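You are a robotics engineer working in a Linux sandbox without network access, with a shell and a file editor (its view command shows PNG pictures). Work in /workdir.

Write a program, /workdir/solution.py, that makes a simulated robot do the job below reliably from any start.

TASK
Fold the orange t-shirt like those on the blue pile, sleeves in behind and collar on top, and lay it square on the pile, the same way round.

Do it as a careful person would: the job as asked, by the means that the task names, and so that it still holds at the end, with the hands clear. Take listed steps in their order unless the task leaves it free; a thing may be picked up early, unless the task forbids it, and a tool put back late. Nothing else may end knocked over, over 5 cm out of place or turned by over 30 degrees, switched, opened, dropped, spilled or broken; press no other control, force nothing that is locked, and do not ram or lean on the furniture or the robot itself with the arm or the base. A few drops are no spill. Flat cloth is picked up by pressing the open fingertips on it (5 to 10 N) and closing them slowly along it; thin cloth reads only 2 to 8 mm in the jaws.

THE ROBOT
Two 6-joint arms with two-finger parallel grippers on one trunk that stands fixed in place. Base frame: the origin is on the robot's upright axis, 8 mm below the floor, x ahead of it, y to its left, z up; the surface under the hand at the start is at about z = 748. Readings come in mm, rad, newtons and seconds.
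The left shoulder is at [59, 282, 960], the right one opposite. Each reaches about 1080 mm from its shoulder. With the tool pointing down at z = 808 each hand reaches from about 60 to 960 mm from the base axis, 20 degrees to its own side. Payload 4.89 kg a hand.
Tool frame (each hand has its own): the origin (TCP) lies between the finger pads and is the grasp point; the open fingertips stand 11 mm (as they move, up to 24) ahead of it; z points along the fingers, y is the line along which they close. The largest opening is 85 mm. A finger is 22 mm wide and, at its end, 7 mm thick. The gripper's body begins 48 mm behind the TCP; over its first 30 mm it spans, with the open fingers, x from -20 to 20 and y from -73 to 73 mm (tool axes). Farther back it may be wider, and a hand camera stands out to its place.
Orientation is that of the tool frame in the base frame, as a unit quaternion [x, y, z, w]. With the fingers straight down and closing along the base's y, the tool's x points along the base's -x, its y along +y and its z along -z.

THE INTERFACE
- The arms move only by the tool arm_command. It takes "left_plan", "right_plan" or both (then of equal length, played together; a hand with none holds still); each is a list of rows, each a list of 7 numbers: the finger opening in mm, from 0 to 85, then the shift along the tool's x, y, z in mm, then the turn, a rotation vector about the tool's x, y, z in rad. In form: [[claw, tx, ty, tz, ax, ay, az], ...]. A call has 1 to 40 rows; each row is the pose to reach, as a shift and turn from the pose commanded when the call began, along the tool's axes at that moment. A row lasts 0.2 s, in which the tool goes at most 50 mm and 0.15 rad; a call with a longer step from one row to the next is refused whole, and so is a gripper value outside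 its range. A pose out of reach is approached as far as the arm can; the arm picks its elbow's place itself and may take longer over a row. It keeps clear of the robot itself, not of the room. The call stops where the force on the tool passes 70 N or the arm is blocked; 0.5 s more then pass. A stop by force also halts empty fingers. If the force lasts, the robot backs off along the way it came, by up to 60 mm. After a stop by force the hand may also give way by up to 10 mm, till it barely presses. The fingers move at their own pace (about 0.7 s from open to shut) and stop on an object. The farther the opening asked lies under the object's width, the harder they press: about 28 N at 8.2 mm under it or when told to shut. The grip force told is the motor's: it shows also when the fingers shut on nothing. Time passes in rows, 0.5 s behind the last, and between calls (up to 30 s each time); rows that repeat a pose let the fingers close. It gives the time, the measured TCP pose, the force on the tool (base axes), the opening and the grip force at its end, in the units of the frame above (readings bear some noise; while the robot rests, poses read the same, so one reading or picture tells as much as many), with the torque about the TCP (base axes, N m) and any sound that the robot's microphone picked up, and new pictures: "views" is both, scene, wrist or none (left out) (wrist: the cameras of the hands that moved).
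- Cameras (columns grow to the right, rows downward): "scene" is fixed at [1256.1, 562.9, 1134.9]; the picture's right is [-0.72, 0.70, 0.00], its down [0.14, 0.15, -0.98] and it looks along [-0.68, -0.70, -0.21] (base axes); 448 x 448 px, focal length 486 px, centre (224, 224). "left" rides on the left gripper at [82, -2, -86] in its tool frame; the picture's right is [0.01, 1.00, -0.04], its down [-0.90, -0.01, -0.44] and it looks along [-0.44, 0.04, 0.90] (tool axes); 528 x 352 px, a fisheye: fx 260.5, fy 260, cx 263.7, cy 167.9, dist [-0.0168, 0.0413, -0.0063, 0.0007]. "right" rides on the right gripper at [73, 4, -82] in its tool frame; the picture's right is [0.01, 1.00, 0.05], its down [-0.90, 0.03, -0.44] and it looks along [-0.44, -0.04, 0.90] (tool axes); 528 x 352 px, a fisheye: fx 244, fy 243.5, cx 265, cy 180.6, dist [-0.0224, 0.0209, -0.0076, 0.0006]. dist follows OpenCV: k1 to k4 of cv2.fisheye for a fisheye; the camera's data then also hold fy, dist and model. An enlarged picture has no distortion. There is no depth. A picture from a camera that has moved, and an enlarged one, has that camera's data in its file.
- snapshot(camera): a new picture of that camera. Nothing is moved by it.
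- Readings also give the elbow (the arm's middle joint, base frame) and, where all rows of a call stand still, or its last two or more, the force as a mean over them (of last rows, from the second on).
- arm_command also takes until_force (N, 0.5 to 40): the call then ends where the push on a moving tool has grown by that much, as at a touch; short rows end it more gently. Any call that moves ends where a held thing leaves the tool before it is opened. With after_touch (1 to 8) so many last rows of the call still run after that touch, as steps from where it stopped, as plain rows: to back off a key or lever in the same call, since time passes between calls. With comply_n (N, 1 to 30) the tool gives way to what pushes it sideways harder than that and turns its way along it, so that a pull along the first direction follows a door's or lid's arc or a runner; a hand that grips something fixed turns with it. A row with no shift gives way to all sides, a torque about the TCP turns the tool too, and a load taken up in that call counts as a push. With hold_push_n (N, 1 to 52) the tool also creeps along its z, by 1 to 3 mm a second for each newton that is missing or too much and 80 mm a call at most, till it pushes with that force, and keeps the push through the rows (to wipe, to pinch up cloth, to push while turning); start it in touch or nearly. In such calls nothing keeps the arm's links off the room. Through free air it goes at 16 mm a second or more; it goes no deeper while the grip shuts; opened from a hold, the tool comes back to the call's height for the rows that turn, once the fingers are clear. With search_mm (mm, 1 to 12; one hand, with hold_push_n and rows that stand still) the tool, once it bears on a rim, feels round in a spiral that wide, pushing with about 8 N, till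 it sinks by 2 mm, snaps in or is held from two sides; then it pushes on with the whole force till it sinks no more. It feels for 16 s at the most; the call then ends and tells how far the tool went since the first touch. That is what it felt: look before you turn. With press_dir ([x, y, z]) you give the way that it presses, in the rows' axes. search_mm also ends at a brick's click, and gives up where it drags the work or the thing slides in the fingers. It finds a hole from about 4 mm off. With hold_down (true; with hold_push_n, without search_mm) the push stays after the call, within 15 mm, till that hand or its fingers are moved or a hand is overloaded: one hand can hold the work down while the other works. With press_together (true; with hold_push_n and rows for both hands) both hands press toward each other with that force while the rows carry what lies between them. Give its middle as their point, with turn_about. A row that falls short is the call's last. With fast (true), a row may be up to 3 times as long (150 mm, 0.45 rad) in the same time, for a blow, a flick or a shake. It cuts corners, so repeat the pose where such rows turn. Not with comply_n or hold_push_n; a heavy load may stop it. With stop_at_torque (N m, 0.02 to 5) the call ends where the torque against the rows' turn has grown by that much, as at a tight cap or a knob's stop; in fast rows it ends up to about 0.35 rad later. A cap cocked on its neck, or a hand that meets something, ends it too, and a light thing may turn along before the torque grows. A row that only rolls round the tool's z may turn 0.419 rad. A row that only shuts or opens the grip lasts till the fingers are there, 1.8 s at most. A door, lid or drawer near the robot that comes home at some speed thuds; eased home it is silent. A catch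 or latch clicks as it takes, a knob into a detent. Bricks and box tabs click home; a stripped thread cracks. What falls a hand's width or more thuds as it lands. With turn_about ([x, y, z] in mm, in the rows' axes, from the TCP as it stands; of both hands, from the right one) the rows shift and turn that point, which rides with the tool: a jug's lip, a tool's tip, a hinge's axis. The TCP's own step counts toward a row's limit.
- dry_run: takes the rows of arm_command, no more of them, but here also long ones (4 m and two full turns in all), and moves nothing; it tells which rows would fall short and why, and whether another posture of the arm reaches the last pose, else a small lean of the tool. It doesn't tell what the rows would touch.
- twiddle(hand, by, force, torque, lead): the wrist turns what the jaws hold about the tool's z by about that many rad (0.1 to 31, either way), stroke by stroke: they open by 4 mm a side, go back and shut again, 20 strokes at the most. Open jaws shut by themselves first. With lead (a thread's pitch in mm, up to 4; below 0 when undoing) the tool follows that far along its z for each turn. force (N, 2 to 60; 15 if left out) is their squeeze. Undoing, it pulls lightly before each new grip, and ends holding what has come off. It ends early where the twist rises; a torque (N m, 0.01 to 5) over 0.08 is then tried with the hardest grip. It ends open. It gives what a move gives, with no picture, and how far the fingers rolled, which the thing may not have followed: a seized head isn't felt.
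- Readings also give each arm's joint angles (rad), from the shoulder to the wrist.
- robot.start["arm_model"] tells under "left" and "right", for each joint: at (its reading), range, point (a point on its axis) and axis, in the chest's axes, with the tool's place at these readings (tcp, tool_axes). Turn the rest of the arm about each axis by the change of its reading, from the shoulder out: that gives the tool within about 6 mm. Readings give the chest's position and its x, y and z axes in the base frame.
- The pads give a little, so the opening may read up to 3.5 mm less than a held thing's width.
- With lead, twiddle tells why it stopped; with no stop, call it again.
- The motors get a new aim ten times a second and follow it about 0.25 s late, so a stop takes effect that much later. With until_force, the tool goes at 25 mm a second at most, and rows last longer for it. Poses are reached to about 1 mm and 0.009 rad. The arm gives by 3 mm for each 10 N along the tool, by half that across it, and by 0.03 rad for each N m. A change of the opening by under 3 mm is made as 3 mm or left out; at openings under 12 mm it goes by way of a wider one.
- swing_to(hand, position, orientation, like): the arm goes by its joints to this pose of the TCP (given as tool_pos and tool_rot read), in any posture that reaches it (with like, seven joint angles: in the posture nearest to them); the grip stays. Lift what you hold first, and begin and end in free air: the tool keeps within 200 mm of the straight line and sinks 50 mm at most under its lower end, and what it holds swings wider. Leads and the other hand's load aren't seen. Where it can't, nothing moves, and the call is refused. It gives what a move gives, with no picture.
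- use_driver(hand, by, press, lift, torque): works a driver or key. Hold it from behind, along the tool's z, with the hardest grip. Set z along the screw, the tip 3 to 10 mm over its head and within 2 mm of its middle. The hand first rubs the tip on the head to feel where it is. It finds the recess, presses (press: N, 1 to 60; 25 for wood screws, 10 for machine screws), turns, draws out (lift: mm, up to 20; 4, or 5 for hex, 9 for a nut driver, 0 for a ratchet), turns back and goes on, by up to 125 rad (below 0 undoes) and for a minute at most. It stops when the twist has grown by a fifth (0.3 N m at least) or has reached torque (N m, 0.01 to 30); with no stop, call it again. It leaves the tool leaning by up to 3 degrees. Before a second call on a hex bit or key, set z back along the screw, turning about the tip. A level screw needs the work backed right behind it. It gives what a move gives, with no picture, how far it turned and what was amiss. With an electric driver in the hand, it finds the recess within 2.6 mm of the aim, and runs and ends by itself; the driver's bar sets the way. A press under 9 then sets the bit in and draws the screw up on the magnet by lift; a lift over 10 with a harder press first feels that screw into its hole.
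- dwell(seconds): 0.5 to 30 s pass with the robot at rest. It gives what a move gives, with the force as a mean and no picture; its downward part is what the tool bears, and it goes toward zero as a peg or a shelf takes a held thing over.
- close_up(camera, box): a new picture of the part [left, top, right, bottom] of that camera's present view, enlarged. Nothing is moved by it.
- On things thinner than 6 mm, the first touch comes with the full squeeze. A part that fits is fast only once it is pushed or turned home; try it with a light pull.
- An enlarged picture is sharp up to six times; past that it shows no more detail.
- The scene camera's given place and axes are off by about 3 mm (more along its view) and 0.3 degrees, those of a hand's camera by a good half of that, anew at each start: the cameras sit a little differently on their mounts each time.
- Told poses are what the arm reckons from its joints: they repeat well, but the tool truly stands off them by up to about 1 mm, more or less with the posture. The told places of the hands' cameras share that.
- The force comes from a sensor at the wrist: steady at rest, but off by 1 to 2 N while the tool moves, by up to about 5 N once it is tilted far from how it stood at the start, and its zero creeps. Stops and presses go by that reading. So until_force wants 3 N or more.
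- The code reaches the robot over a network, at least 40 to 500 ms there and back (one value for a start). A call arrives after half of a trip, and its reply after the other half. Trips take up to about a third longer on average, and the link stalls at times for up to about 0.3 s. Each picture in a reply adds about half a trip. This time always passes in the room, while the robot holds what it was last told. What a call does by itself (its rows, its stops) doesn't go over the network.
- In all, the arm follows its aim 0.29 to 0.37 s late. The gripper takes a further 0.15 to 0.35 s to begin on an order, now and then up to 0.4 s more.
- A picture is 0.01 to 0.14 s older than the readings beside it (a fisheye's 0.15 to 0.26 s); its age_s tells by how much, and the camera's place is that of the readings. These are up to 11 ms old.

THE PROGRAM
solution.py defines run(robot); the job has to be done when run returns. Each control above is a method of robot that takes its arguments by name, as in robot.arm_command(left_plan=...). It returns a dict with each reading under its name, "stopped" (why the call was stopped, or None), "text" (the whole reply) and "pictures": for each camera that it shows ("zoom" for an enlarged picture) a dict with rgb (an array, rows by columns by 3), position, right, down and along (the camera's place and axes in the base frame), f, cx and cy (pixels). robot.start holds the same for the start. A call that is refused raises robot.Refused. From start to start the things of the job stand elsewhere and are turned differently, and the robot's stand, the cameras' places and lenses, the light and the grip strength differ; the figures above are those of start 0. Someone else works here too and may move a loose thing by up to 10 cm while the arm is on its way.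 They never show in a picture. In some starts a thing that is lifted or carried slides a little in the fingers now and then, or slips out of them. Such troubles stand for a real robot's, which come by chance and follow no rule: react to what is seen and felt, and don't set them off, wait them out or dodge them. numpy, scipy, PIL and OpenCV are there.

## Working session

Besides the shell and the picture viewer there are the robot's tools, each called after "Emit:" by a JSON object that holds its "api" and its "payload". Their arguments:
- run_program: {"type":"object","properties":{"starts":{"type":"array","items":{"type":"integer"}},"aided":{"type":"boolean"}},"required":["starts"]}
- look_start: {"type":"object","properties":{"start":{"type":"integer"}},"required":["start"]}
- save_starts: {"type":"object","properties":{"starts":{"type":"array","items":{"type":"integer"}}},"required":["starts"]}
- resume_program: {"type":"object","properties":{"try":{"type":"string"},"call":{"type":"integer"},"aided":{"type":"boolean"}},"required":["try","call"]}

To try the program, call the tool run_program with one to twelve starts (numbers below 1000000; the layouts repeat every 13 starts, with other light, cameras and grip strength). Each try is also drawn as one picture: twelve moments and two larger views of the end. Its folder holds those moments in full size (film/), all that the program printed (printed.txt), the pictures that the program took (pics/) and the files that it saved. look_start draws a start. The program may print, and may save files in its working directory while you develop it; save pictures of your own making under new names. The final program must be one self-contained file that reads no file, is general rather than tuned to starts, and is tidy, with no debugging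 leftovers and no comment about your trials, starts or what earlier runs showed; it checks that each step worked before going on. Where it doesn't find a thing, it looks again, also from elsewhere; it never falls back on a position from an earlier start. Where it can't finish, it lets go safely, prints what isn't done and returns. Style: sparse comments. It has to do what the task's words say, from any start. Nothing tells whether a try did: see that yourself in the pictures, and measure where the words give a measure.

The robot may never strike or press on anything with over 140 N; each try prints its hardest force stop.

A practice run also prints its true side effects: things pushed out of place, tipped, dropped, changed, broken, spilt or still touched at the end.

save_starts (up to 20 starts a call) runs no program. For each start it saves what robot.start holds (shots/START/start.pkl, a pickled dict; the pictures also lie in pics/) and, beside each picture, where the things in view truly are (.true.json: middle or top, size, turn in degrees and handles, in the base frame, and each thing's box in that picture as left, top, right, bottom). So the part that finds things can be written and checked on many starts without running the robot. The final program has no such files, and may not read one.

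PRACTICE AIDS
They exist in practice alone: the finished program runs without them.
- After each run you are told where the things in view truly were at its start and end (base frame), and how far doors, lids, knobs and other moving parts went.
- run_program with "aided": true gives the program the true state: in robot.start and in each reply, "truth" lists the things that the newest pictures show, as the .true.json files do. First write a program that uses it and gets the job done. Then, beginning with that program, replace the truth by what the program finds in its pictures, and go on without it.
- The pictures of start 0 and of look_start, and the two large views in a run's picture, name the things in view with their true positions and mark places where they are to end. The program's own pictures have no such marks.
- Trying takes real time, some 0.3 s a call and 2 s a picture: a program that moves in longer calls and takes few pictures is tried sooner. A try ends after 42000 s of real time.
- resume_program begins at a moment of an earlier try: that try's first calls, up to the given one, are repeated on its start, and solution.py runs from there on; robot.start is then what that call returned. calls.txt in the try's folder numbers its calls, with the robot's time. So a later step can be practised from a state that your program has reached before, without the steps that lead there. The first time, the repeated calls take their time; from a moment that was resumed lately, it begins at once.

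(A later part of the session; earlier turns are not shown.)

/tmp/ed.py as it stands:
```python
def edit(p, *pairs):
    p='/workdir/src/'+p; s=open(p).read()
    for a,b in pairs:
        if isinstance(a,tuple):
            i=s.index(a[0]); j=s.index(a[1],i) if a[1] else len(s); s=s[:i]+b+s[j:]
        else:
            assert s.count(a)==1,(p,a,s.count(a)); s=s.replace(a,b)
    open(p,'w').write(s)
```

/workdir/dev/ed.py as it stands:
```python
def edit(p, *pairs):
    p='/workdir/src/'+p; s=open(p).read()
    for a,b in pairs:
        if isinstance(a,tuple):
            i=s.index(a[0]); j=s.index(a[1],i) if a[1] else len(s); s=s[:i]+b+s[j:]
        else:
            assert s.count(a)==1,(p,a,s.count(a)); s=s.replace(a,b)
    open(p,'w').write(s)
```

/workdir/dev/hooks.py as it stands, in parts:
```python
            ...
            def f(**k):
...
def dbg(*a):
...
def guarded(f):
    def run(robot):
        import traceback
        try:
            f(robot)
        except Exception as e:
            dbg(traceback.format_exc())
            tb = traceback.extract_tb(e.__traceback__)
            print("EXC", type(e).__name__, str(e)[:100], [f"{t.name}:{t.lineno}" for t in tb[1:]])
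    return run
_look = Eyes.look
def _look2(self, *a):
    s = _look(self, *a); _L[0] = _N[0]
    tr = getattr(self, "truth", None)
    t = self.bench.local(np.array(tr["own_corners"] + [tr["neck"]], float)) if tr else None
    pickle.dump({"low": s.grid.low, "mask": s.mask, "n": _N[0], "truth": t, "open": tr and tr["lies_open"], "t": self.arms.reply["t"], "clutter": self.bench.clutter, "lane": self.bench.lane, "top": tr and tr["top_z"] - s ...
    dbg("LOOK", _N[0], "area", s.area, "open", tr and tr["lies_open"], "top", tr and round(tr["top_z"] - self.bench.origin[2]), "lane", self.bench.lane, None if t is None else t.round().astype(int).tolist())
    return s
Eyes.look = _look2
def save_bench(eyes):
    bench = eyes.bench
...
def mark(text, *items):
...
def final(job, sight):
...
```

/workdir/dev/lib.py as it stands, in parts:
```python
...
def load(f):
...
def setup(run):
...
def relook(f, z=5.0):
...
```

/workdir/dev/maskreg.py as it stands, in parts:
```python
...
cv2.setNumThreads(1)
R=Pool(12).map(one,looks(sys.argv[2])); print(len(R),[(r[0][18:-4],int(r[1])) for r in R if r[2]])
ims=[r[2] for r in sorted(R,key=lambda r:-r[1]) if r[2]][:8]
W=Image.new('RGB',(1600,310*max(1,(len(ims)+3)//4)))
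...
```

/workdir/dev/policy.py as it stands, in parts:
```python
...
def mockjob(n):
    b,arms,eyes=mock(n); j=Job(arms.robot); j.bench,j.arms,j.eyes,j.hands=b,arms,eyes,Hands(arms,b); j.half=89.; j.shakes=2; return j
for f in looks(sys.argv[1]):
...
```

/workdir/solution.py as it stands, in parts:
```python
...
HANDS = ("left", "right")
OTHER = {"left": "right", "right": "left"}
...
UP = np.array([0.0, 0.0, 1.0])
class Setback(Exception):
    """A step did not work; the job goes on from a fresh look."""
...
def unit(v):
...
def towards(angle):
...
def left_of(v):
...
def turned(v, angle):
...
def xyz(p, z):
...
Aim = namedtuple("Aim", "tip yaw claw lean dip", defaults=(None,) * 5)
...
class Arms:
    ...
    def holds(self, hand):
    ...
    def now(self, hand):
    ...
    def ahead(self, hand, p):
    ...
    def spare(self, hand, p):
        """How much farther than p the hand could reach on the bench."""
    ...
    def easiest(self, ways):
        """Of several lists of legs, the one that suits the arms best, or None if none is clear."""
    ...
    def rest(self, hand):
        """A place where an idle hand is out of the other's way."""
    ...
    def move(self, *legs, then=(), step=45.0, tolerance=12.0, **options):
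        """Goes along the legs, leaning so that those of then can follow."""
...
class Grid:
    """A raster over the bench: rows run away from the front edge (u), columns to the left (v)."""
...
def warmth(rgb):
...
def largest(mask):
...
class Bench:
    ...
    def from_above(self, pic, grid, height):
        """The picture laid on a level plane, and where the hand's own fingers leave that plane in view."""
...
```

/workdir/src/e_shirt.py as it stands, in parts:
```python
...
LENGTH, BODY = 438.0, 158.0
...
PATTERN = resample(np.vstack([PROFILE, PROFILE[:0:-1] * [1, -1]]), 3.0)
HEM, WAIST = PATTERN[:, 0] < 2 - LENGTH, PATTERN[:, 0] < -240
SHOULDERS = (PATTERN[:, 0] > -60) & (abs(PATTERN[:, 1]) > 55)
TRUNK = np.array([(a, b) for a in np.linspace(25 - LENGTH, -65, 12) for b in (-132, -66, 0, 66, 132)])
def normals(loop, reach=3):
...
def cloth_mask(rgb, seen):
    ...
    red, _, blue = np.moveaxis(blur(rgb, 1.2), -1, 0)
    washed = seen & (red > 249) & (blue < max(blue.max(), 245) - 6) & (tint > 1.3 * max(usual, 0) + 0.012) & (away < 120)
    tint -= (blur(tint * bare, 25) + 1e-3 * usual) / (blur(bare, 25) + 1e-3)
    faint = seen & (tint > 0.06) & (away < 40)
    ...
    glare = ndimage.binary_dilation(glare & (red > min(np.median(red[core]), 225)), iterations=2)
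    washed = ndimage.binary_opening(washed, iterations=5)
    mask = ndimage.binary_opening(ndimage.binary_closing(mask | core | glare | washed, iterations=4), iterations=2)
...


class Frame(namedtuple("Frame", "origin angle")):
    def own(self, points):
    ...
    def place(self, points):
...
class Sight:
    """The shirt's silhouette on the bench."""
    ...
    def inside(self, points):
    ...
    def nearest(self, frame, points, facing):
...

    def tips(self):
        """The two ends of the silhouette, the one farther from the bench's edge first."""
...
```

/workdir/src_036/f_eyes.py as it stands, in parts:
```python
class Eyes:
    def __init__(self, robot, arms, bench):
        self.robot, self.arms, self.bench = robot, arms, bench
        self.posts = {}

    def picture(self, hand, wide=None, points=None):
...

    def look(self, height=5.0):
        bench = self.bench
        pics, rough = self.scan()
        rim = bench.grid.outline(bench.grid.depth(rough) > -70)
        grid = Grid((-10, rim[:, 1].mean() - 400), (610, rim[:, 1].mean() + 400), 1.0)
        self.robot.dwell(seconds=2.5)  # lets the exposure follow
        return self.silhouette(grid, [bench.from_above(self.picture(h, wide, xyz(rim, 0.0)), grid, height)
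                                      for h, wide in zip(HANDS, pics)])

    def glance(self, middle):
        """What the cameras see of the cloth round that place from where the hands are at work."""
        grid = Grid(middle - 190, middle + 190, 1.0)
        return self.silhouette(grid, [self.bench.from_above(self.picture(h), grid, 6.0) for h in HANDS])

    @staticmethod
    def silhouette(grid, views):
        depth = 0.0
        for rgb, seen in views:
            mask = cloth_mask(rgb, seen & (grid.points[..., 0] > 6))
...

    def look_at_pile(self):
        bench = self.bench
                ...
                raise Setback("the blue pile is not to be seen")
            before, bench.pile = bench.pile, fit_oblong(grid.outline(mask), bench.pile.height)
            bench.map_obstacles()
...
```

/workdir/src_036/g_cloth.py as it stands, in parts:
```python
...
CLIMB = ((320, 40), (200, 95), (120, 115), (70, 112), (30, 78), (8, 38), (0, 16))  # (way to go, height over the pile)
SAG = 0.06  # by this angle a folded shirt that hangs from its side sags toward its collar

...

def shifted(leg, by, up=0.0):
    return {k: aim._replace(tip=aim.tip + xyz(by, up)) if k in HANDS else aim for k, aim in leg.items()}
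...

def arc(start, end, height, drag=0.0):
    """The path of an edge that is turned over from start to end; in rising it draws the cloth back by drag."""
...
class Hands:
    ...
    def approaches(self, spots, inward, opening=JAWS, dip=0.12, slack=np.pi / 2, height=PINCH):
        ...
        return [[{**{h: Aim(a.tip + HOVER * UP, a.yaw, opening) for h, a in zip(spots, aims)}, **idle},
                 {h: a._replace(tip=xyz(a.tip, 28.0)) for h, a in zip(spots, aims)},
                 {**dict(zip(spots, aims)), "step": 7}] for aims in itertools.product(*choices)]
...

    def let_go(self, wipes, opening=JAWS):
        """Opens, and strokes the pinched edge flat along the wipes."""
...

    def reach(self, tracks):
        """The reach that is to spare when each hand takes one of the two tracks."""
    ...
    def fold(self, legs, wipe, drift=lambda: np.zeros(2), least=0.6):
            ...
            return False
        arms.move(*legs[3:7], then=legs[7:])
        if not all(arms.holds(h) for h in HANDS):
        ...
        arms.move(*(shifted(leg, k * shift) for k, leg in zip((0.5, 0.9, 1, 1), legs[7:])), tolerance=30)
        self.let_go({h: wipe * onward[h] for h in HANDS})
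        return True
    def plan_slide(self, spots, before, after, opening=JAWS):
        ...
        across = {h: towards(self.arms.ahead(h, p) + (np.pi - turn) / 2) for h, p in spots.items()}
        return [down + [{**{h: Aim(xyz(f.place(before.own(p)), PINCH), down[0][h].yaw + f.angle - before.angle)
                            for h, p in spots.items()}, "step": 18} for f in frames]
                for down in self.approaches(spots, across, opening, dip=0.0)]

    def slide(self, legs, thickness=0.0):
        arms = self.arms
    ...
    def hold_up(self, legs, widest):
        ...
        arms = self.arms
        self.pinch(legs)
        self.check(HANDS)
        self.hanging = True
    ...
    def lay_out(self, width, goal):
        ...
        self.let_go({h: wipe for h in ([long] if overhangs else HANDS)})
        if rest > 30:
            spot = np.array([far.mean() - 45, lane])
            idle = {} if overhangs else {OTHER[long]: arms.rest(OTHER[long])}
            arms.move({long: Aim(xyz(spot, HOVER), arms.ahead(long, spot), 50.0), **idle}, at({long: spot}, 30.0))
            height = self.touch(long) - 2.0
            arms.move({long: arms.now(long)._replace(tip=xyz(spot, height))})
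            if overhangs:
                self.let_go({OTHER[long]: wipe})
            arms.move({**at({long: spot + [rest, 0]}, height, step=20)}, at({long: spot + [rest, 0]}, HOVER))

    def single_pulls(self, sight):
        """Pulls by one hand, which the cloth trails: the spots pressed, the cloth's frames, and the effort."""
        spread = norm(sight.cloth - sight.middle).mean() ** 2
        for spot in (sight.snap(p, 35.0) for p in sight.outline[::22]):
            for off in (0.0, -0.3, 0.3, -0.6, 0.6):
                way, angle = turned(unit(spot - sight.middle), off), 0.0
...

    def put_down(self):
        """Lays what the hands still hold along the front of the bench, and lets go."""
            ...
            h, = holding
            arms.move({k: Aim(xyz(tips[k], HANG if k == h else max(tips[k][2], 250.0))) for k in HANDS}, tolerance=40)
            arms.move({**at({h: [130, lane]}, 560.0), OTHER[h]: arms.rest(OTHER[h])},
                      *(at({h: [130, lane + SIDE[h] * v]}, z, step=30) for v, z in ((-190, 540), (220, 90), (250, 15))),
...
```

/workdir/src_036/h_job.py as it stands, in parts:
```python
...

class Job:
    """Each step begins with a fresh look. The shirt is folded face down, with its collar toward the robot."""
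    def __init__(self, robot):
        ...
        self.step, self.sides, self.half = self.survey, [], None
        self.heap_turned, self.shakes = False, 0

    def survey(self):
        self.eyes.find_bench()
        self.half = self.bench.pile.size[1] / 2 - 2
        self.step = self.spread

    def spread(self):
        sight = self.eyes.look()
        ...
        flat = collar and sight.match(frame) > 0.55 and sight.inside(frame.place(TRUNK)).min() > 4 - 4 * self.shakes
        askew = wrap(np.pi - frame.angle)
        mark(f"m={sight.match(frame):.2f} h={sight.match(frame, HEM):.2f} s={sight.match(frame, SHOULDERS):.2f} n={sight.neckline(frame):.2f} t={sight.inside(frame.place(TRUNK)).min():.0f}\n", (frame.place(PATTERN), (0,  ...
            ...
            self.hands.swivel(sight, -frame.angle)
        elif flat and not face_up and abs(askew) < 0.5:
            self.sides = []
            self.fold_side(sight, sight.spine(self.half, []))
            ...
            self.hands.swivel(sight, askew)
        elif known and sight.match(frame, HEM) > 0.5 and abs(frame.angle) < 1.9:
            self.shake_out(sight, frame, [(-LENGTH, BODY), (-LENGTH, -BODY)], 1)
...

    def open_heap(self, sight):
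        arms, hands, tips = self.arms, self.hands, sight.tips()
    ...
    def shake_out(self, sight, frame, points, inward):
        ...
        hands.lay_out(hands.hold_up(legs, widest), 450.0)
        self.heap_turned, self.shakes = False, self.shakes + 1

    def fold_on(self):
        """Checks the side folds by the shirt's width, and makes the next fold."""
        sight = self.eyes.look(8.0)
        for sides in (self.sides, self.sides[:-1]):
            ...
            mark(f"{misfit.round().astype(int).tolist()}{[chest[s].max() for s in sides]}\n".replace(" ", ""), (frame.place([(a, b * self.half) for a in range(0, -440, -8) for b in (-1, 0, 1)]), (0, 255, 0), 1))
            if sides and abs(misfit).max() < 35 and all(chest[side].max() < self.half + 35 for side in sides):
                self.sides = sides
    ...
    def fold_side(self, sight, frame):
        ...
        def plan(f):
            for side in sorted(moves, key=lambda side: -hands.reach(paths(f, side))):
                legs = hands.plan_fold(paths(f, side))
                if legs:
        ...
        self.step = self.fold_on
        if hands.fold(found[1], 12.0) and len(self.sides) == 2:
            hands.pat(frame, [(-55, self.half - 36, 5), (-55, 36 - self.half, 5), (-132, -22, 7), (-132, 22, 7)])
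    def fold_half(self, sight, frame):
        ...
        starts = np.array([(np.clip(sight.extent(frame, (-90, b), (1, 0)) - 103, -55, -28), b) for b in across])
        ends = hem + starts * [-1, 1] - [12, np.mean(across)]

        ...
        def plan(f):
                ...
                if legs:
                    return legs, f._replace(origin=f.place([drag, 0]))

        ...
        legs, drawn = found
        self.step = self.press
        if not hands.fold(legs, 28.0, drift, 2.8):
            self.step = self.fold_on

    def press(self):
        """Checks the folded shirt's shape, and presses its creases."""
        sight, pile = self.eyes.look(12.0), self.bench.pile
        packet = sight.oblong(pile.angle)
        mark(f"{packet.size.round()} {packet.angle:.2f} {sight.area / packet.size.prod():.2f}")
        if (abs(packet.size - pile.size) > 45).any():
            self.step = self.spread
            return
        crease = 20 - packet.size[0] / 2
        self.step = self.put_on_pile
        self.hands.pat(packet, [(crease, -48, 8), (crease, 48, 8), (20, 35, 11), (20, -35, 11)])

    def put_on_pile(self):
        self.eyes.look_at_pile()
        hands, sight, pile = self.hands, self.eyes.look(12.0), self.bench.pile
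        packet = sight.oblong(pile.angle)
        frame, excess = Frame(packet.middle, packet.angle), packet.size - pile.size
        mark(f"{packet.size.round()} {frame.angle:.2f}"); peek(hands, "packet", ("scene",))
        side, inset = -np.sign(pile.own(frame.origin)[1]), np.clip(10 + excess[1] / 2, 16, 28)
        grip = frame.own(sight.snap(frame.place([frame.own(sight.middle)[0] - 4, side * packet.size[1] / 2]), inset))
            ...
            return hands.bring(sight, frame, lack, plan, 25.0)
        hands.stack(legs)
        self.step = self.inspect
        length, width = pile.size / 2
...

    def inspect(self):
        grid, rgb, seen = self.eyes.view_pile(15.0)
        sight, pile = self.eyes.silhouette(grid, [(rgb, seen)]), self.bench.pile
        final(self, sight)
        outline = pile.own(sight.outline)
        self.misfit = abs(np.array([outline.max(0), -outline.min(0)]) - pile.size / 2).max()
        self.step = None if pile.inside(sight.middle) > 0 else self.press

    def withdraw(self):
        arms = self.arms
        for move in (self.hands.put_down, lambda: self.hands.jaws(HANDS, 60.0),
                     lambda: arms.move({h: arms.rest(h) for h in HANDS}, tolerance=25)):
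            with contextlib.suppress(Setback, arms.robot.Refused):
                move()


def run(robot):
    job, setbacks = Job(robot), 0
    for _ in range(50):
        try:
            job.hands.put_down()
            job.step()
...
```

View /workdir/pics/m.png

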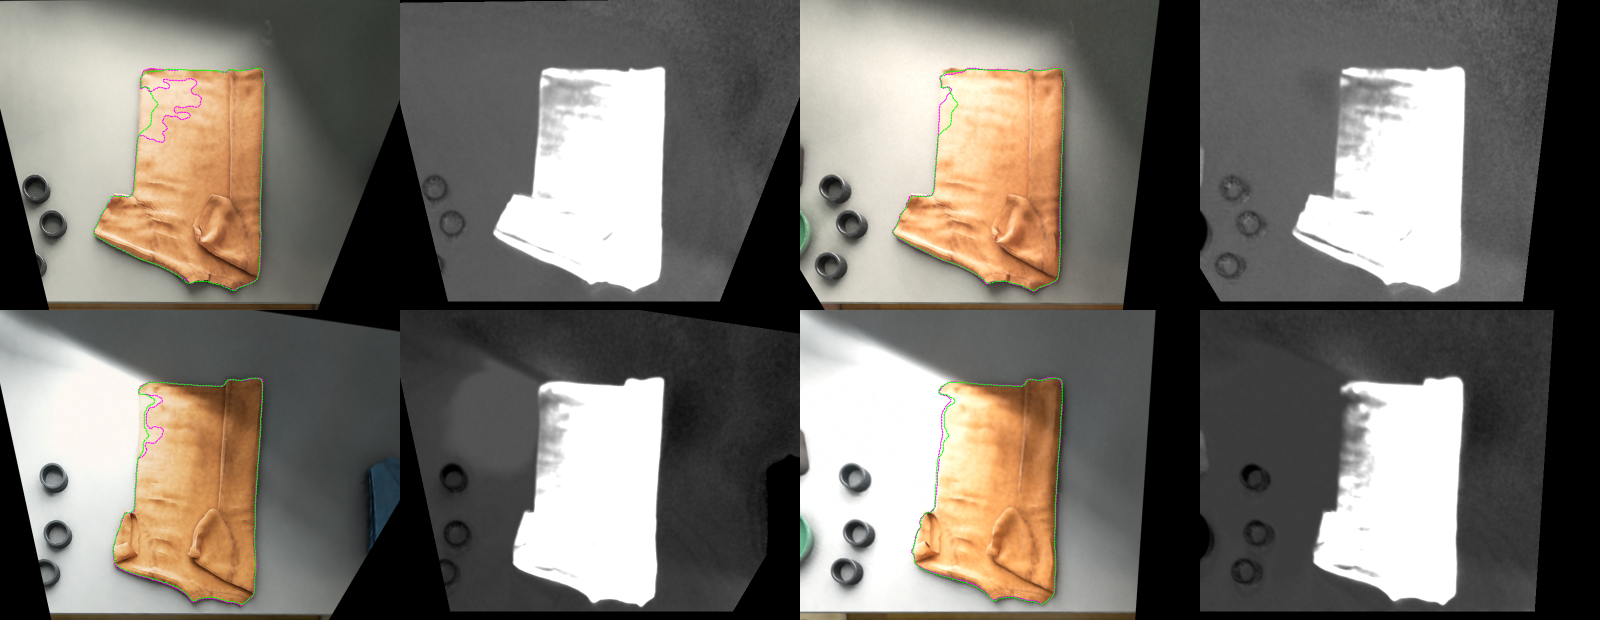

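```bash
cd /workdir/dev && python3 - <<'E'
from ed import edit
edit('e_shirt.py',
(('''    tint -= (blur(tint * bare, 25)''','''    washed = ndimage.binary_opening(washed'''),
'''    for reach in (70, 45, 25):
        ground = (blur(tint * bare, reach) + 1e-3 * usual) / (blur(bare, reach) + 1e-3)
        bare &= tint < ground + 0.025
    tint = (tint - ground) * seen
    mask = (tint > np.maximum(0.06, 0.45 * ndimage.maximum_filter(tint, 11))) & (away < 40)
    glare = ndimage.binary_erosion((tint > 0.04) & (away < 120), iterations=2) & (red > min(np.median(red[core]), 225))
    glare = ndimage.binary_dilation(ndimage.binary_opening(glare & ~core, iterations=3), iterations=2)
'''))
E
cd /workdir; sed -i 's/Pool(12)/Pool(2)/; s/\[:8\]/[:16]/' dev/maskreg.py; time python3 dev/maskreg.py src_036 '03[56]_*/look*' && echo ok
```

```text
255 [('start110/look020', 889), ('start110/look024', 12124), ('start110/look028', 13325), ('start112/look044', 518), ('start113/look020', 439), ('start113/look046', 440), ('start113/look056', 588), ('start114/look024', 1424), ('start121/look020', 609), ('start121/look024', 16431), ('start121/look028', 19223), ('start122/look024', 465), ('start123/look020', 903), ('start123/look024', 2273), ('start123/look028', 2430), ('start123/look032', 1004), ('start123/look036', 636), ('start123/look048', 413), ('start123/look052', 1115), ('start124/look020', 494), ('start124/look024', 587), ('start124/look036', 1219), ('start128/look020', 508), ('start128/look024', 2197), ('start128/look028', 867)]
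ok
real	2m26.646s
user	4m46.271s
sys	0m2.868s
```

View /workdir/pics/m.png

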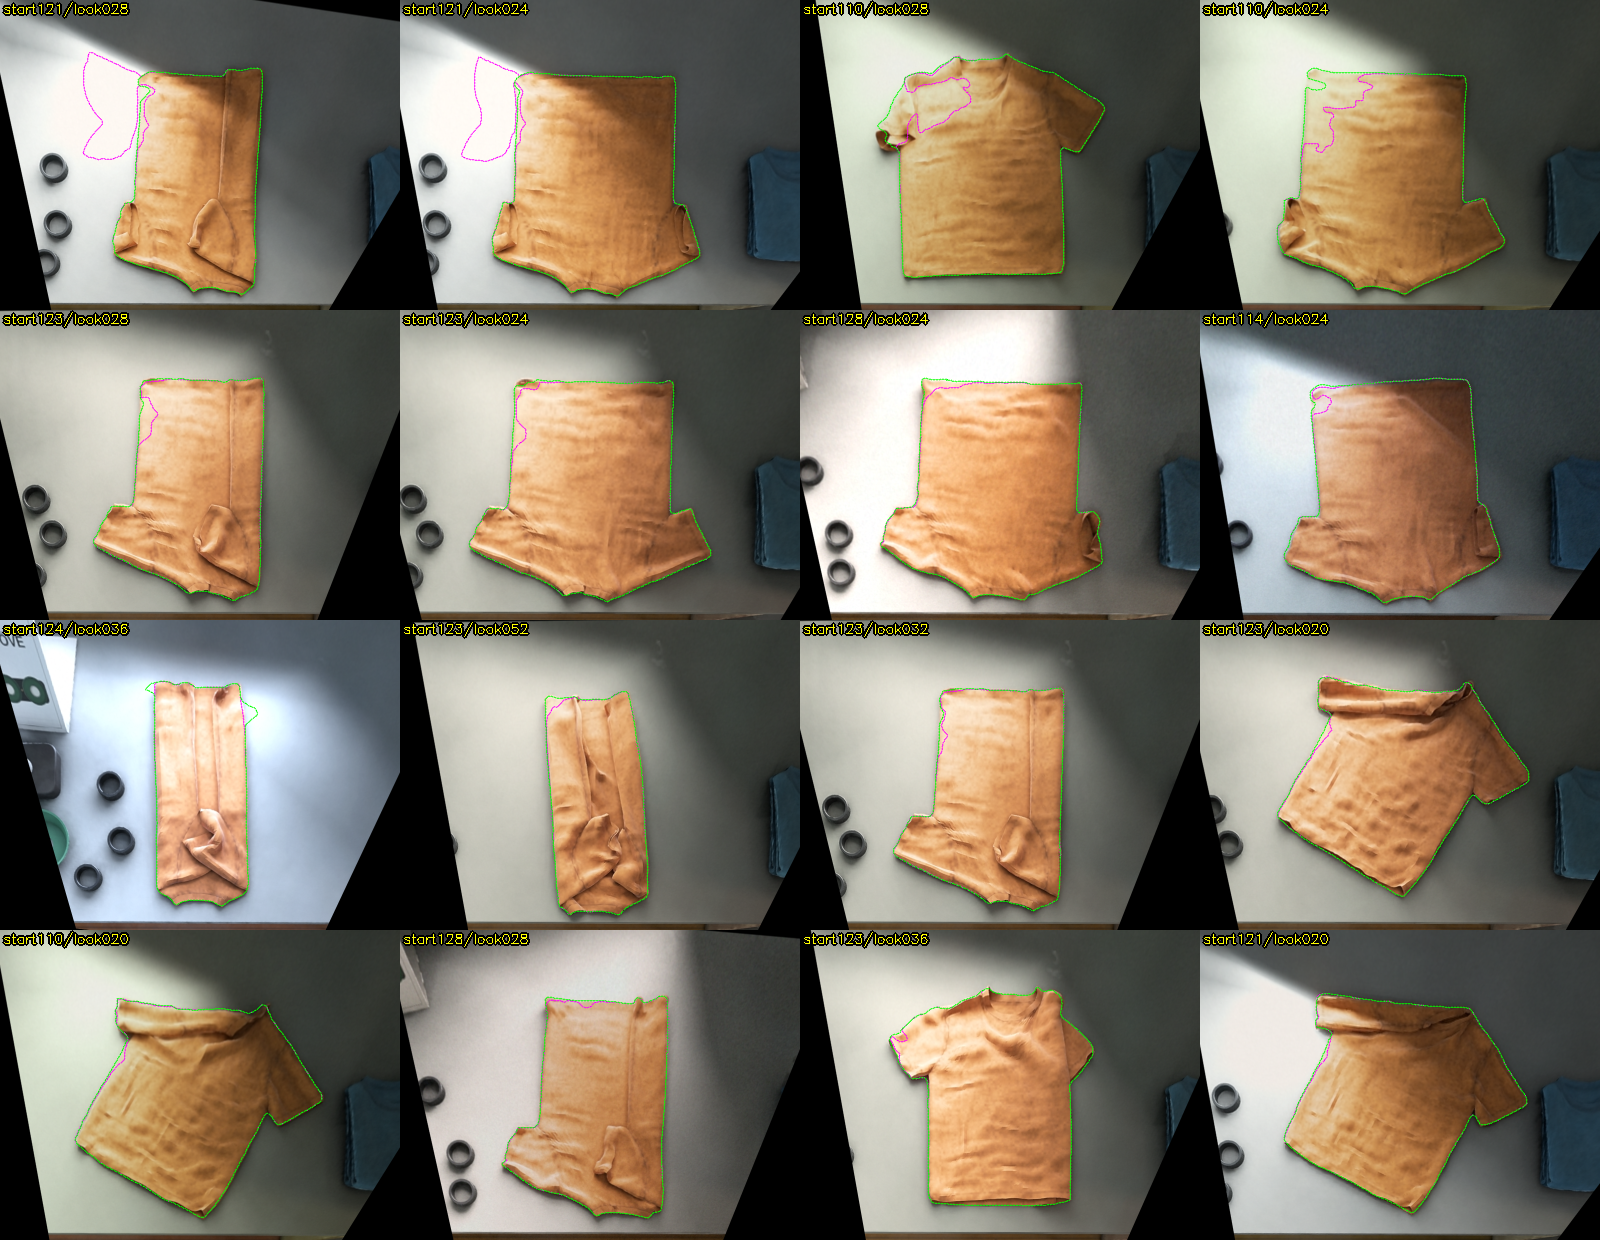

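```bash
cd /workdir && rm -rf src_t && cp -r src src_t && cd dev && python3 - <<'E'
from ed import edit
edit('e_shirt.py',
('''    washed = seen & (red > 249) & (blue < max(blue.max(), 245) - 6) & (tint > 1.3 * max(usual, 0) + 0.012) & (away < 120)
''','''    possible = seen & (away < 120) & (blue < max(blue.max(), 245) - 6)
    washed = possible & (red > 249) & (tint > 1.3 * max(usual, 0) + 0.012)
'''),
("(tint - ground) * seen","(tint - ground) * possible"),
("((tint > 0.04) & (away < 120), iterations=2)","(tint > 0.04, iterations=2)"))
E
cd /workdir; sed -i 's/\[:16\]/[:8]/' dev/maskreg.py; python3 dev/maskreg.py src_t '03[56]_*/look*' && cp pics/m.png pics/m1.png && python3 dev/maskreg.py src_036 '03[12]_*/look*' && python3 -c "
from PIL import Image
a,b=Image.open('pics/m1.png'),Image.open('pics/m.png'); W=Image.new('RGB',(1600,a.height+b.height)); W.paste(a,(0,0)); W.paste(b,(0,a.height)); W.resize((1200,W.height*3//4)).save('pics/m.png')" && echo ok
```

```text
255 [('start124/look036', 1120)]
179 [('start2/look020', 1569), ('start3/look020', 465), ('start2/look020', 913), ('start2/look024', 2260), ('start3/look020', 499), ('start3/look024', 2061), ('start3/look044', 621), ('start7/look024', 790), ('start7/look032', 734), ('start9/look024', 491), ('start9/look028', 1043), ('start9/look032', 2254), ('start9/look036', 505), ('start9/look044', 833)]
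ok
```

View /workdir/pics/m.png

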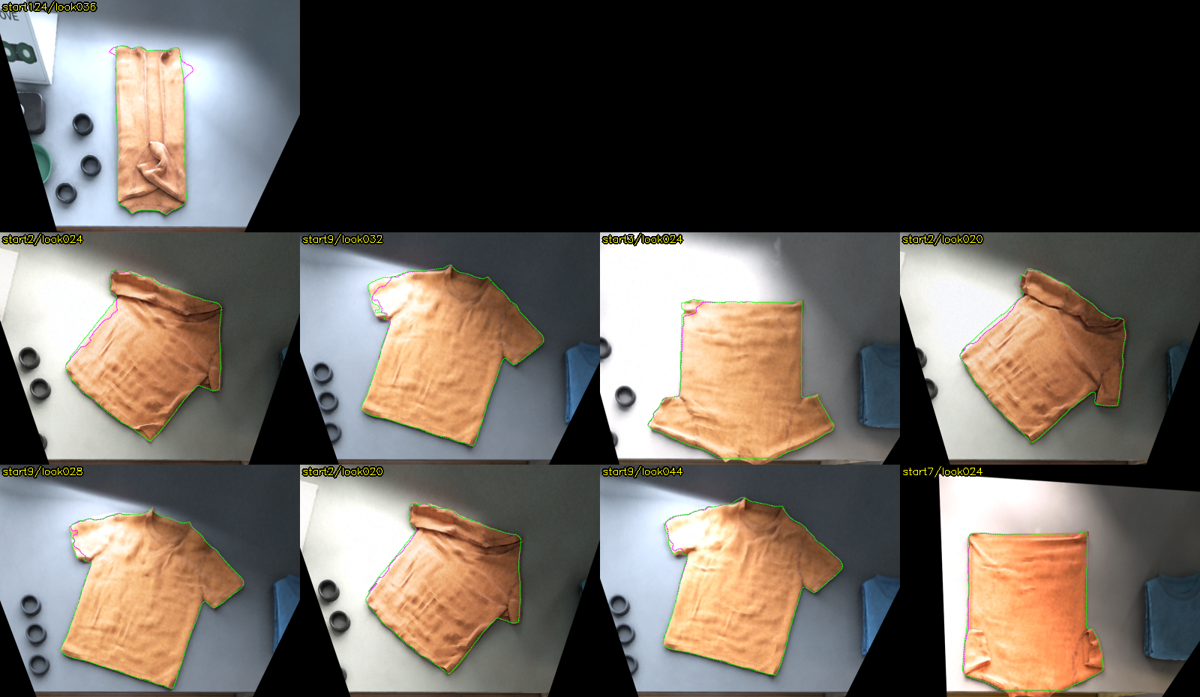

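```bash
cd /workdir && rm -rf src_t
cd dev && python3 - <<'E'
from ed import edit
edit('g_cloth.py',
('''SAG = 0.06''','''LEVEL = np.zeros(2)  # the dip of a hand that bears on both fingertips
SAG = 0.06'''),
(('def shifted(leg, by','def arc('),'''def shifted(leg, shifts, share=1.0):
    return {k: aim._replace(tip=aim.tip + share * shifts[k]) if k in shifts else aim for k, aim in leg.items()}


def raised(leg, by):
    return shifted(leg, dict.fromkeys(HANDS, UP), by)


'''),
("{h: a._replace(tip=xyz(a.tip, 28.0)) for h, a in zip(spots, aims)}","{h: a._replace(tip=a.tip + 28 * UP) for h, a in zip(spots, aims)}"),
(('''        arms.move(*legs[3:7], then=legs[7:])''','''        self.let_go({h: wipe * onward[h] for h in HANDS})'''),
'''        # A second pinch, or one with fingers that point outward, takes the cloth farther in.
        deeper = {h: (arms.now(h).tip - legs[2][h].tip)[:2] @ onward[h] + 60 * max(0, -0.1 - arms.now(h).lean @ onward[h])
                  for h in HANDS}
        arms.move(*legs[3:7], then=legs[7:])
        if not all(arms.holds(h) for h in HANDS):
            behind = [leg for leg in (legs[4], legs[3]) if all(leg[h].tip[2] < arms.now(h).tip[2] for h in HANDS)]
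            arms.move(*behind, raised(legs[2], 10.0), tolerance=30)
            self.let_go({h: -wipe * onward[h] for h in HANDS})
            return False
        shift = drift()
        if shift @ onward["left"] > 5 and arms.plan([shifted(leg, dict.fromkeys(HANDS, xyz(shift, 0))) for leg in legs[7:]])[1] > 3:
            pull = xyz(-(shift @ onward["left"] + 5) * onward["left"], 0.0)
            arms.move(shifted(legs[4], dict.fromkeys(HANDS, pull)), legs[6], then=legs[7:])
            shift = drift()
        shifts = {h: xyz(shift - deeper[h] * onward[h], 0.0) for h in HANDS}
        descent = [shifted(leg, shifts, share) for share, leg in zip((0.5, 0.9, 1, 1), legs[7:])]
        if not arms.move(*descent, tolerance=30):
            arms.move(descent[-1], tolerance=30)
'''),
("""down[0][h].yaw + f.angle - before.angle)
""","""down[0][h].yaw + f.angle - before.angle, dip=LEVEL)
"""),
('''    def slide(self, legs, thickness=0.0):''','''    def plan_stretch(self, spots, by):
        """The legs that press on two spots and stroke them apart."""
        ways = []
        for hands in (HANDS, HANDS[::-1]):
            pair = dict(zip(hands, spots))
            outward = {h: unit(p - pair[OTHER[h]]) for h, p in pair.items()}
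            stroke = {**{h: Aim(xyz(p + by / 2 * outward[h], PINCH), dip=LEVEL) for h, p in pair.items()}, "step": 6}
            ways += [down + [stroke] for down in self.approaches(pair, {h: left_of(outward[h]) for h in HANDS}, 50.0, 0.0)]
        return self.arms.easiest(ways)

    def slide(self, legs, thickness=0.0):'''),
(('''        if rest > 30:
''','''    def single_pulls'''),
'''        if rest > 30:
            spot = np.array([far.mean() - 45, lane])
            idle = {} if overhangs else {OTHER[long]: arms.rest(OTHER[long])}
            ways = [[{long: Aim(xyz(spot, HOVER), arms.ahead(long, spot) + turn, 50.0), **idle},
                     {long: Aim(xyz(spot, 30.0), dip=LEVEL)}, {long: Aim(xyz(spot + [rest, 0], 0.0), dip=LEVEL), "step": 20}]
                    for turn in (0.0, -0.4, 0.4, -0.8, 0.8)]
            *down, tow = arms.easiest(ways) or ways[0]
            arms.move(*down, then=[tow], tolerance=30)
            height = self.touch(long) - 2.0
            arms.move({long: arms.now(long)._replace(tip=xyz(spot, height))}, tolerance=30)
            if overhangs:
                self.let_go({OTHER[long]: wipe}, steady=[long])
            arms.move(raised(tow, height), at({long: tow[long].tip}, HOVER), tolerance=30)

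'''),
(('''    def let_go(self, wipes, opening=JAWS):''','''    def reach('''),
'''    def let_go(self, wipes, opening=JAWS, steady=()):
        """Opens, and strokes the pinched edge flat along the wipes."""
        arms = self.arms
        ends, still = {h: arms.now(h).tip + xyz(wipes[h], 0.0) for h in wipes}, {h: arms.now(h) for h in steady}
        self.jaws(wipes, opening)
        arms.move({**still, **{h: Aim(p) for h, p in ends.items()}, "step": 10},
                  {**still, **{h: Aim(p + 90 * UP) for h, p in ends.items()}}, tolerance=30)

'''),
(('''        self.pinch(legs)
        self.check([hand])''','''    def put_down'''),
'''        self.pinch(legs, 4.4)
        self.check([hand])
        climb = [shifted(leg, {hand: xyz(arms.now(hand).tip - legs[2][hand].tip, 0.0)}) for leg in legs[3:]]
        arms.move(*climb[:-5], then=climb[-5:], tolerance=20)
        self.check([hand])
        arms.move(*climb[-5:], tolerance=20)
        self.check([hand])
        self.let_go({hand: 12 * unit((legs[-1][hand].tip - legs[-3][hand].tip)[:2])}, 40.0)

    def pick_up(self, sight, floor):
        """Pinches the shirt at its far end, so that it falls open when it is lifted."""
        arms, inner = self.arms, sight.cloth[sight.inside(sight.cloth) > 14]
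        hand = max(HANDS, key=lambda h: arms.spare(h, sight.middle))
        spot = inner[np.argmax(inner[:, 0] + 3 * np.minimum(arms.spare(hand, inner) - 40, 0))]
        legs = arms.easiest(self.approaches({hand: spot}, {hand: towards(np.pi)}, 40.0, 0.0, height=floor + 25))
        if legs is None:
            raise Setback("the shirt is out of reach")
        arms.move(*legs[:2], then=legs[2:])
        self.touch(hand)
        self.jaws([hand], 0.0)
        self.check([hand])
        self.hanging = True

'''),
('''            arms.move({k: Aim(xyz(tips[k], HANG if k == h else max(tips[k][2], 250.0))) for k in HANDS}, tolerance=40)
''','''            arms.move({k: Aim(xyz(tips[k], max(tips[k][2], 330.0))) for k in HANDS}, tolerance=40)
'''))
edit('e_shirt.py',
("HEM, WAIST = PATTERN[:, 0] < 2 - LENGTH, PATTERN[:, 0] < -240","HEM, WAIST, NECK = PATTERN[:, 0] < 2 - LENGTH, PATTERN[:, 0] < -240, PATTERN[:, 0] > -14"),
('''    def tips(self):''','''    def flaws(self, pile, change=(0.0, 0.0)):
        """What keeps the folded shirt from being like those on the pile, once its size has changed by that much."""
        packet = self.oblong(pile.angle)
        outline, facing = packet.own(self.outline), turned(self.normals, -packet.angle)
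        neck = PATTERN[NECK], normals(PATTERN)[NECK]
        collar = min((self.align(Frame(packet.place([packet.size[0] / 2, b]), packet.angle), *neck) for b in range(-40, 41, 10)),
                     key=lambda frame: self.nearest(frame, *neck)[0].mean())
        jut = max((outline @ way).max() - np.median((outline @ way)[facing @ way > 0.7]) for way in ((0, 1), (0, -1), (-1, 0)))
        excess = packet.size + change - pile.size
        checks = {"it is too small": excess.min() < -15, "it is too large": excess.max() > 25,
                  "it is not square": self.area < 0.82 * packet.size.prod(), "something sticks out": jut > 15,
                  "its collar is off the middle": abs(packet.own(collar.origin)[1]) > 23}
        return [flaw for flaw, found in checks.items() if found]

    def tips(self):'''))
edit('f_eyes.py',
('''        grid = Grid(middle - 190, middle + 190, 1.0)
''','''        grid = Grid(middle - 190, middle + 190, 1.0)
        self.robot.dwell(seconds=2.0)
'''),
('''    def look_at_pile(self):''','''    def look_on_pile(self):
        """The shirt on the pile, and whether the pile has left its place below it."""
        grid, rgb, seen = self.view_pile(15.0)
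        sight = self.silhouette(grid, [(rgb, seen)])
        blue = seen & (blur(warmth(rgb), 2) < self.blue) & (grid.points[..., 0] > 0)
        return sight, largest(blue & (self.bench.pile.inside(grid.points) < -28)).sum() > 1500

    def look_at_pile(self):'''),
('''            before, bench.pile = bench.pile, fit''','''            self.blue = np.percentile(blur(warmth(rgb), 2)[mask], 90)
            before, bench.pile = bench.pile, fit'''),
("        self.posts = {}\n","        self.posts, self.blue = {}, None\n"))
edit('h_job.py',
("        self.heap_turned, self.shakes = False, 0\n","        self.heap_turned, self.shakes, self.strokes, self.fresh_starts, self.flaws = False, 0, 0, 0, []\n"),
("self.bench.pile.size[1] / 2 - 2","self.bench.pile.size[1] / 2 - 4"),
(('''    def spread(self):''','''        askew = wrap'''),'''    def look(self, height=5.0):
        sight = self.eyes.look(height)
        if np.mean(self.bench.pile.inside(sight.cloth) > 0) > 0.08:
            self.step = self.inspect
            raise Setback("the shirt has come to lie on the pile")
        return sight

    def spread(self):
        sight = self.look()
        frame = sight.fit(PATTERN)
        known = sight.match(frame) > 0.3
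        collar = known and sight.match(frame, SHOULDERS) > 0.55
        hem = (known and sight.match(frame, HEM) > 0.5) or (collar and abs(frame.angle) < 0.8 and sight.cut.sum() > 30)
        face_up = collar and sight.neckline(frame) > 0.21
        cover = np.sort(sight.inside(frame.place(TRUNK)))
        flat = collar and sight.match(frame) > 0.55 and cover[0] > -25 and cover[1] > max(6 - 2 * self.shakes, -12)
        pleats = 2 * BODY - sum(sight.edges(frame, STATIONS[:3]).values())
'''),
('''        elif flat and not face_up and abs(askew) < 0.5:
''','''        elif collar and not face_up and abs(askew) < 0.5 and self.smooth(sight, frame, pleats):
            return
        elif flat and not face_up and abs(askew) < 0.5:
'''),
("        elif known and sight.match(frame, HEM) > 0.5 and abs(frame.angle) < 1.9:","        elif hem and abs(frame.angle) < 1.9:"),
('''    def open_heap(self, sight):''','''    def smooth(self, sight, frame, pleats):
        """Strokes the shirt apart if lengthwise pleats take that much from its width at the stations."""
        if self.strokes < 2 and np.median(pleats) > 11 and pleats.max() < 90:
            for a in (*STATIONS[np.argsort(-pleats)], *STATIONS[3:]):
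                spots = [(a, side * (min(edge[0], BODY + 30) - 45)) for side, edge in sight.edges(frame, [a]).items()]
                legs = self.hands.plan_stretch(frame.place(spots), pleats.max() + 16)
                if legs:
                    mark("smooth", (frame.place(spots), (255, 0, 0), 5))
                    self.strokes += 1
                    self.hands.slide(legs)
                    return True
        return False

    def open_heap(self, sight):'''),
("class Job:","STATIONS = np.array([-360.0, -285.0, -210.0, -140.0, -90.0])  # places along the shirt, from its collar\n\n\nclass Job:"),
("self.heap_turned, self.shakes = False, self.shakes + 1","self.heap_turned, self.shakes, self.strokes = False, self.shakes + 1, 0"),
("sight = self.eyes.look(8.0)","sight = self.look(8.0)"),
("abs(misfit).max() < 35 and","np.sort(abs(misfit))[-2] < 32 and"),
("legs = hands.plan_fold(paths(f, side))","legs = hands.plan_fold(paths(f, side), opening=32.0)"),
("hands.fold(found[1], 12.0) and","hands.fold(found[1], 12.0, least=1.7) and"),
("[12, np.mean(across)]","[20, np.mean(across)]"),
("f._replace(origin=f.place([drag, 0]))","f._replace(origin=f.place(drag * unit((starts - ends).mean(0))))"),
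(('''    def press(self):''','''        crease = 20'''),'''    def press(self):
        """Checks the folded shirt's shape, and presses its creases."""
        sight, pile = self.look(12.0), self.bench.pile
        packet = sight.oblong(pile.angle)
        mark(f"{packet.size.round()} {packet.angle:.2f} {sight.area / packet.size.prod():.2f}")
        if packet.size[0] > LENGTH - 60:
            self.step = self.fold_on
            return
        if (abs(packet.size - pile.size) > 45).any():
            return self.start_over(sight, 0.0)
'''),
('''        hands, sight, pile = self.hands, self.eyes.look(12.0), self.bench.pile
''','''        hands, sight, pile = self.hands, self.look(12.0), self.bench.pile
        mark(str(sight.flaws(pile, HANGING)))
        if sight.flaws(pile, HANGING) and self.fresh_starts < 2:
            return self.start_over(sight, 0.0)
'''),
("np.clip(10 + excess[1] / 2, 16, 28)","np.clip(16 + excess[1] / 2, 21, 28)"),
('''        hands.stack(legs)
''','''        self.step = self.press
        hands.stack(legs)
'''),
(('''    def inspect(self):''','''    def withdraw'''),'''    def inspect(self):
        self.step, pile = self.press, self.bench.pile
        sight, moved = self.eyes.look_on_pile()
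        final(self, sight)
        outline = pile.own(sight.outline)
        off = abs(np.array([outline.max(0), -outline.min(0)]) - pile.size / 2).max()
        self.flaws = sight.flaws(pile) + ["it is not in line with the pile"] * int(moved or off > 24)
        mark(str(self.flaws))
        if self.flaws and (self.fresh_starts < 2 or off > 60):
            return self.start_over(sight, pile.height)
        self.step = None

    def start_over(self, sight, floor):
        print("The fold is not neat enough; opening the shirt again.")
        self.hands.pick_up(sight, floor)
        self.step, self.shakes, self.fresh_starts = self.spread, 0, self.fresh_starts + 1
        self.hands.put_down()
        if floor:
            self.eyes.look_at_pile()

'''),
(('''def run(robot):''',None),'''def run(robot):
    job, setbacks = Job(robot), 0
    for _ in range(85):
        try:
            job.hands.put_down()
            job.step()
        except (Setback, ValueError, robot.Refused) as trouble:
            print(f"Setback: {trouble}")
            setbacks += 1
        if job.step is None or setbacks > 15:
            break
    job.withdraw()
    if job.step:
        print(f"Not done: the shirt does not lie folded on the pile; gave up at the step '{job.step.__name__}'.")
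    elif job.flaws:
        print(f"Not quite done: the folded shirt lies on the pile, but {' and '.join(job.flaws)}.")
    else:
        print("Done: the folded shirt lies square on the pile.")
'''))
edit('g_cloth.py',("SAG = 0.06","HANGING = (-7.0, 9.0)  # how the length and width of a folded shirt change as it hangs from its side\nSAG = 0.06"))
E
cd /workdir && cat > fin.sh <<'E'
#!/bin/bash
cd /workdir
cat src/*.py | grep -v '^ *mark(\|^ *final(' > solution.py
python3 -m py_compile solution.py && rm -rf __pycache__ && wc -l solution.py
E
chmod +x fin.sh
cat >> dev/hooks.py <<'E'
CAP = 1000
_put_down = Hands.put_down
def _put_down2(self):
    _put_down(self)
    if self.arms.reply["t"] > CAP: raise RuntimeError("dev time cap")
Hands.put_down = _put_down2
E
cat > dev/onpile.py <<'E'
exec(open('/workdir/dev/lib.py').read())
import os
for d in sorted(glob.glob('/workdir/runs/'+sys.argv[1])):
    if not os.path.exists(d+'/final.png'): continue
    run=d.split('/')[-1]; b,arms=setup(run); e=Eyes(None,arms,b)
    g=Grid(b.pile.middle-260,b.pile.middle+260,1.0)
    x=load(glob.glob(d+'/p008*')[0]); e.view_pile=lambda lift:(g,*b.from_above(x['pic'],g,b.pile.height+lift)); e.look_at_pile()
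    x=load(sorted(glob.glob(d+'/p*.pkl'))[-3]); s,moved=e.look_on_pile(); rgb,seen=s.views[0]; t=blur(warmth(rgb),2)
    s0,LL=relook(sorted(glob.glob(d+'/look*.pkl'))[-1],12.0)
    print(run[9:],round(e.blue,2),np.percentile(t[seen&(b.pile.inside(g.points)<-40)],1).round(2),largest(seen&(t<e.blue)&(b.pile.inside(g.points)<-28)).sum(),s0.flaws(b.pile,HANGING),s.flaws(b.pile),end=' | ')
E
python3 dev/onpile.py '03[56]_*'; sed -i 's/j.half=89./j.half=87./' dev/policy.py; python3 dev/policy.py '036_start118/look*' | cut -c1-150
```

```text
104 -0.27 -0.06 0 [] [] | 105 -0.31 -0.08 0 [] [] | 106 -0.2 -0.0 0 [] [] | 107 -0.29 -0.13 0 [] [] | 108 -0.21 -0.03 0 [] [] | 109 -0.29 -0.11 0 [] [] | 111 -0.32 -0.09 0 [] [] | 113 -0.27 -0.07 0 [] [] | 114 -0.26 -0.06 0 [] [] | 116 -0.21 0.01 0 [] [] | 117 -0.32 -0.08 0 [] [] | 119 -0.34 -0.14 0 [] ['it is too small'] | 121 -0.26 -0.06 0 [] [] | 122 -0.22 0.01 0 [] [] | 123 -0.21 -0.02 0 [] [] | 124 -0.3 -0.08 0 [] [] | 126 -0.25 -0.02 0 [] [] | 127 -0.27 -0.09 0 [] [] | 128 -0.26 -0.06 0 [] [] | 129 -0.27 -0.03 0 ['it is too large'] ['it is too large'] | 118/look012 m=0.18 h=0.00 s=0.50 n=0.17 t=-196 slide 1
118/look016 m=0.18 h=0.00 s=0.50 n=0.10 t=-254 hold 0 lay_out 1
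118/look020 m=0.38 h=0.80 s=0.95 n=0.09 t=-33 hold 1 lay_out 1
118/look024 m=0.60 h=0.91 s=0.88 n=0.07 t=-4 smooth slide 0
118/look028 m=0.35 h=0.08 s=0.59 n=0.00 t=-39 hold 1 slide 1
118/look032 m=0.34 h=0.43 s=0.49 n=0.04 t=-30 hold 0 slide 1
118/look036 m=0.58 h=0.89 s=0.44 n=0.04 t=-41 hold 1 slide 1
118/look040 m=0.41 h=0.92 s=0.53 n=0.12 t=-31 hold 1 lay_out 1
118/look044 m=0.51 h=0.74 s=0.97 n=0.11 t=-11 smooth slide 1
118/look048 m=0.34 h=0.00 s=0.96 n=0.11 t=-51 hold 1 slide 1
118/look052 m=0.39 h=0.00 s=0.97 n=0.11 t=-27 hold 1 slide 1
118/look056 m=0.43 h=0.00 s=0.96 n=0.12 t=-17 hold 1 slide 1
118/look060 m=0.43 h=0.21 s=0.96 n=0.11 t=-17 hold 1 slide 1
118/look064 m=0.54 h=0.39 s=0.97 n=0.12 t=-11 hold 1 slide 1
118/look068 m=0.58 h=0.80 s=0.92 n=0.13 t=-40 hold 1 slide 1
118/look072 m=0.46 h=0.91 s=0.95 n=0.14 t=-30 hold 1 lay_out 1
```

```bash
cd /workdir && cat > dev/force.py <<'E'

PILES = {0:(751,-605),1:(591,-539),2:(956,-51),3:(846,-297),4:(742,-498),5:(679,-598),6:(714,-375),7:(834,-314),8:(866,-331),9:(900,49),10:(763,-537),11:(739,-555),12:(745,-614)}
FORCE = {4: "bench", 9: "bench", 7: "pile", 12: "pile"}
_F = [None]
_survey3 = Job.survey
def _survey4(self):
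    _survey3(self)
    tr = self.arms.robot.snapshot(camera=self.eyes.pile_hand()).get("truth") or []
    tr = tr["things"] if isinstance(tr, dict) else tr
    p = max((o["centre"] for o in tr if "blue t" in o["name"]), key=lambda c: c[2], default=self.bench.world(xyz(self.bench.pile.middle, 0.0)))
    n = min(PILES, key=lambda k: norm(np.array(p[:2]) - PILES[k])); _F[0] = FORCE.get(n); dbg("LAYOUT", n, _F[0])
Job.survey = _survey4
_flaws = Sight.flaws
def _flaws2(self, pile, change=(0.0, 0.0)):
    return _flaws(self, pile, change) + ["forced"] * (_F[0] == ("bench" if change[0] else "pile"))
Sight.flaws = _flaws2
_over = Job.start_over
def _over2(self, *a):
    _F[0] = None
    import os
    if os.path.exists("final.png"): os.rename("final.png", f"final_{self.fresh_starts}.png")
    _over(self, *a)
Job.start_over = _over2
E
python3 dev/ideal.py | cut -c1-200
```

```text
0 46.0 2h[ -4. 115.]0 side 2h[ -4. -60.]0 side pat 1h[ 46. -61.]0 half 288 pat 1h[-181.  -18.]0 stack [ 0. -0.][0.  0.3] pat 13
The fold is not neat enough; opening the shirt again.
1 18.0 side 2h[ 25. -82.]0 side pat half 288 pat 1h[-126. -227.]43 lay_out 1h[ -86. -238.]49 lay_out 6
2 52.0 side side pat half 213 pat stack [ 0.3 -0. ][0.3 0.3] pat 6
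3 36.0 side 2h[ 25. 161.]0 side pat half 168 pat stack [-0. -0.][0.  0.2] pat 8
4 48.0 side 2h[ 25. -77.]0 side pat half 168 pat 1h[-167.  -33.]0 stack [-0. -0.][0.  0.2] pat 10
5 -28.0 side 2h[25. 22.]0 side pat half 168 pat stack [-0. -0.][0.  0.3] pat 7
6 10.0 side 2h[ 9. 42.]4 side pat 1h[32. 51.]4 half 168 pat stack [ 0.1 -0. ][0.1 0.1] pat 9
7 -8.0 side 2h[ 25. 167.]0 side pat half 168 pat stack [ 0. -0.][ 0. -0.] pat 7
8 58.0 side 2h[ 25. 233.]0 side pat half 168 pat stack [ 0. -0.][ 0. -0.] pat 7
9 42.0 side 2h[ 25. -83.]0 side pat half 228 pat 1h[-175.  -42.]0 stack [ 0.1 -0.3][0.1 0.2] pat 11
10 74.0 side 2h[ 25. -76.]0 side pat half 258 pat 1h[-150.  -21.]-0 stack [-0. -0.][0.  0.2] pat 11
11 48.0 side side pat half 168 pat stack [ 0. -0.][0.  0.3] pat 7
12 -26.0 2h[  6. -58.]-4 side 2h[15. 69.]-11 side pat 1h[63. 55.]-11 half 228 pat stack [-0. -0.][0.  0.2] pat 10
```

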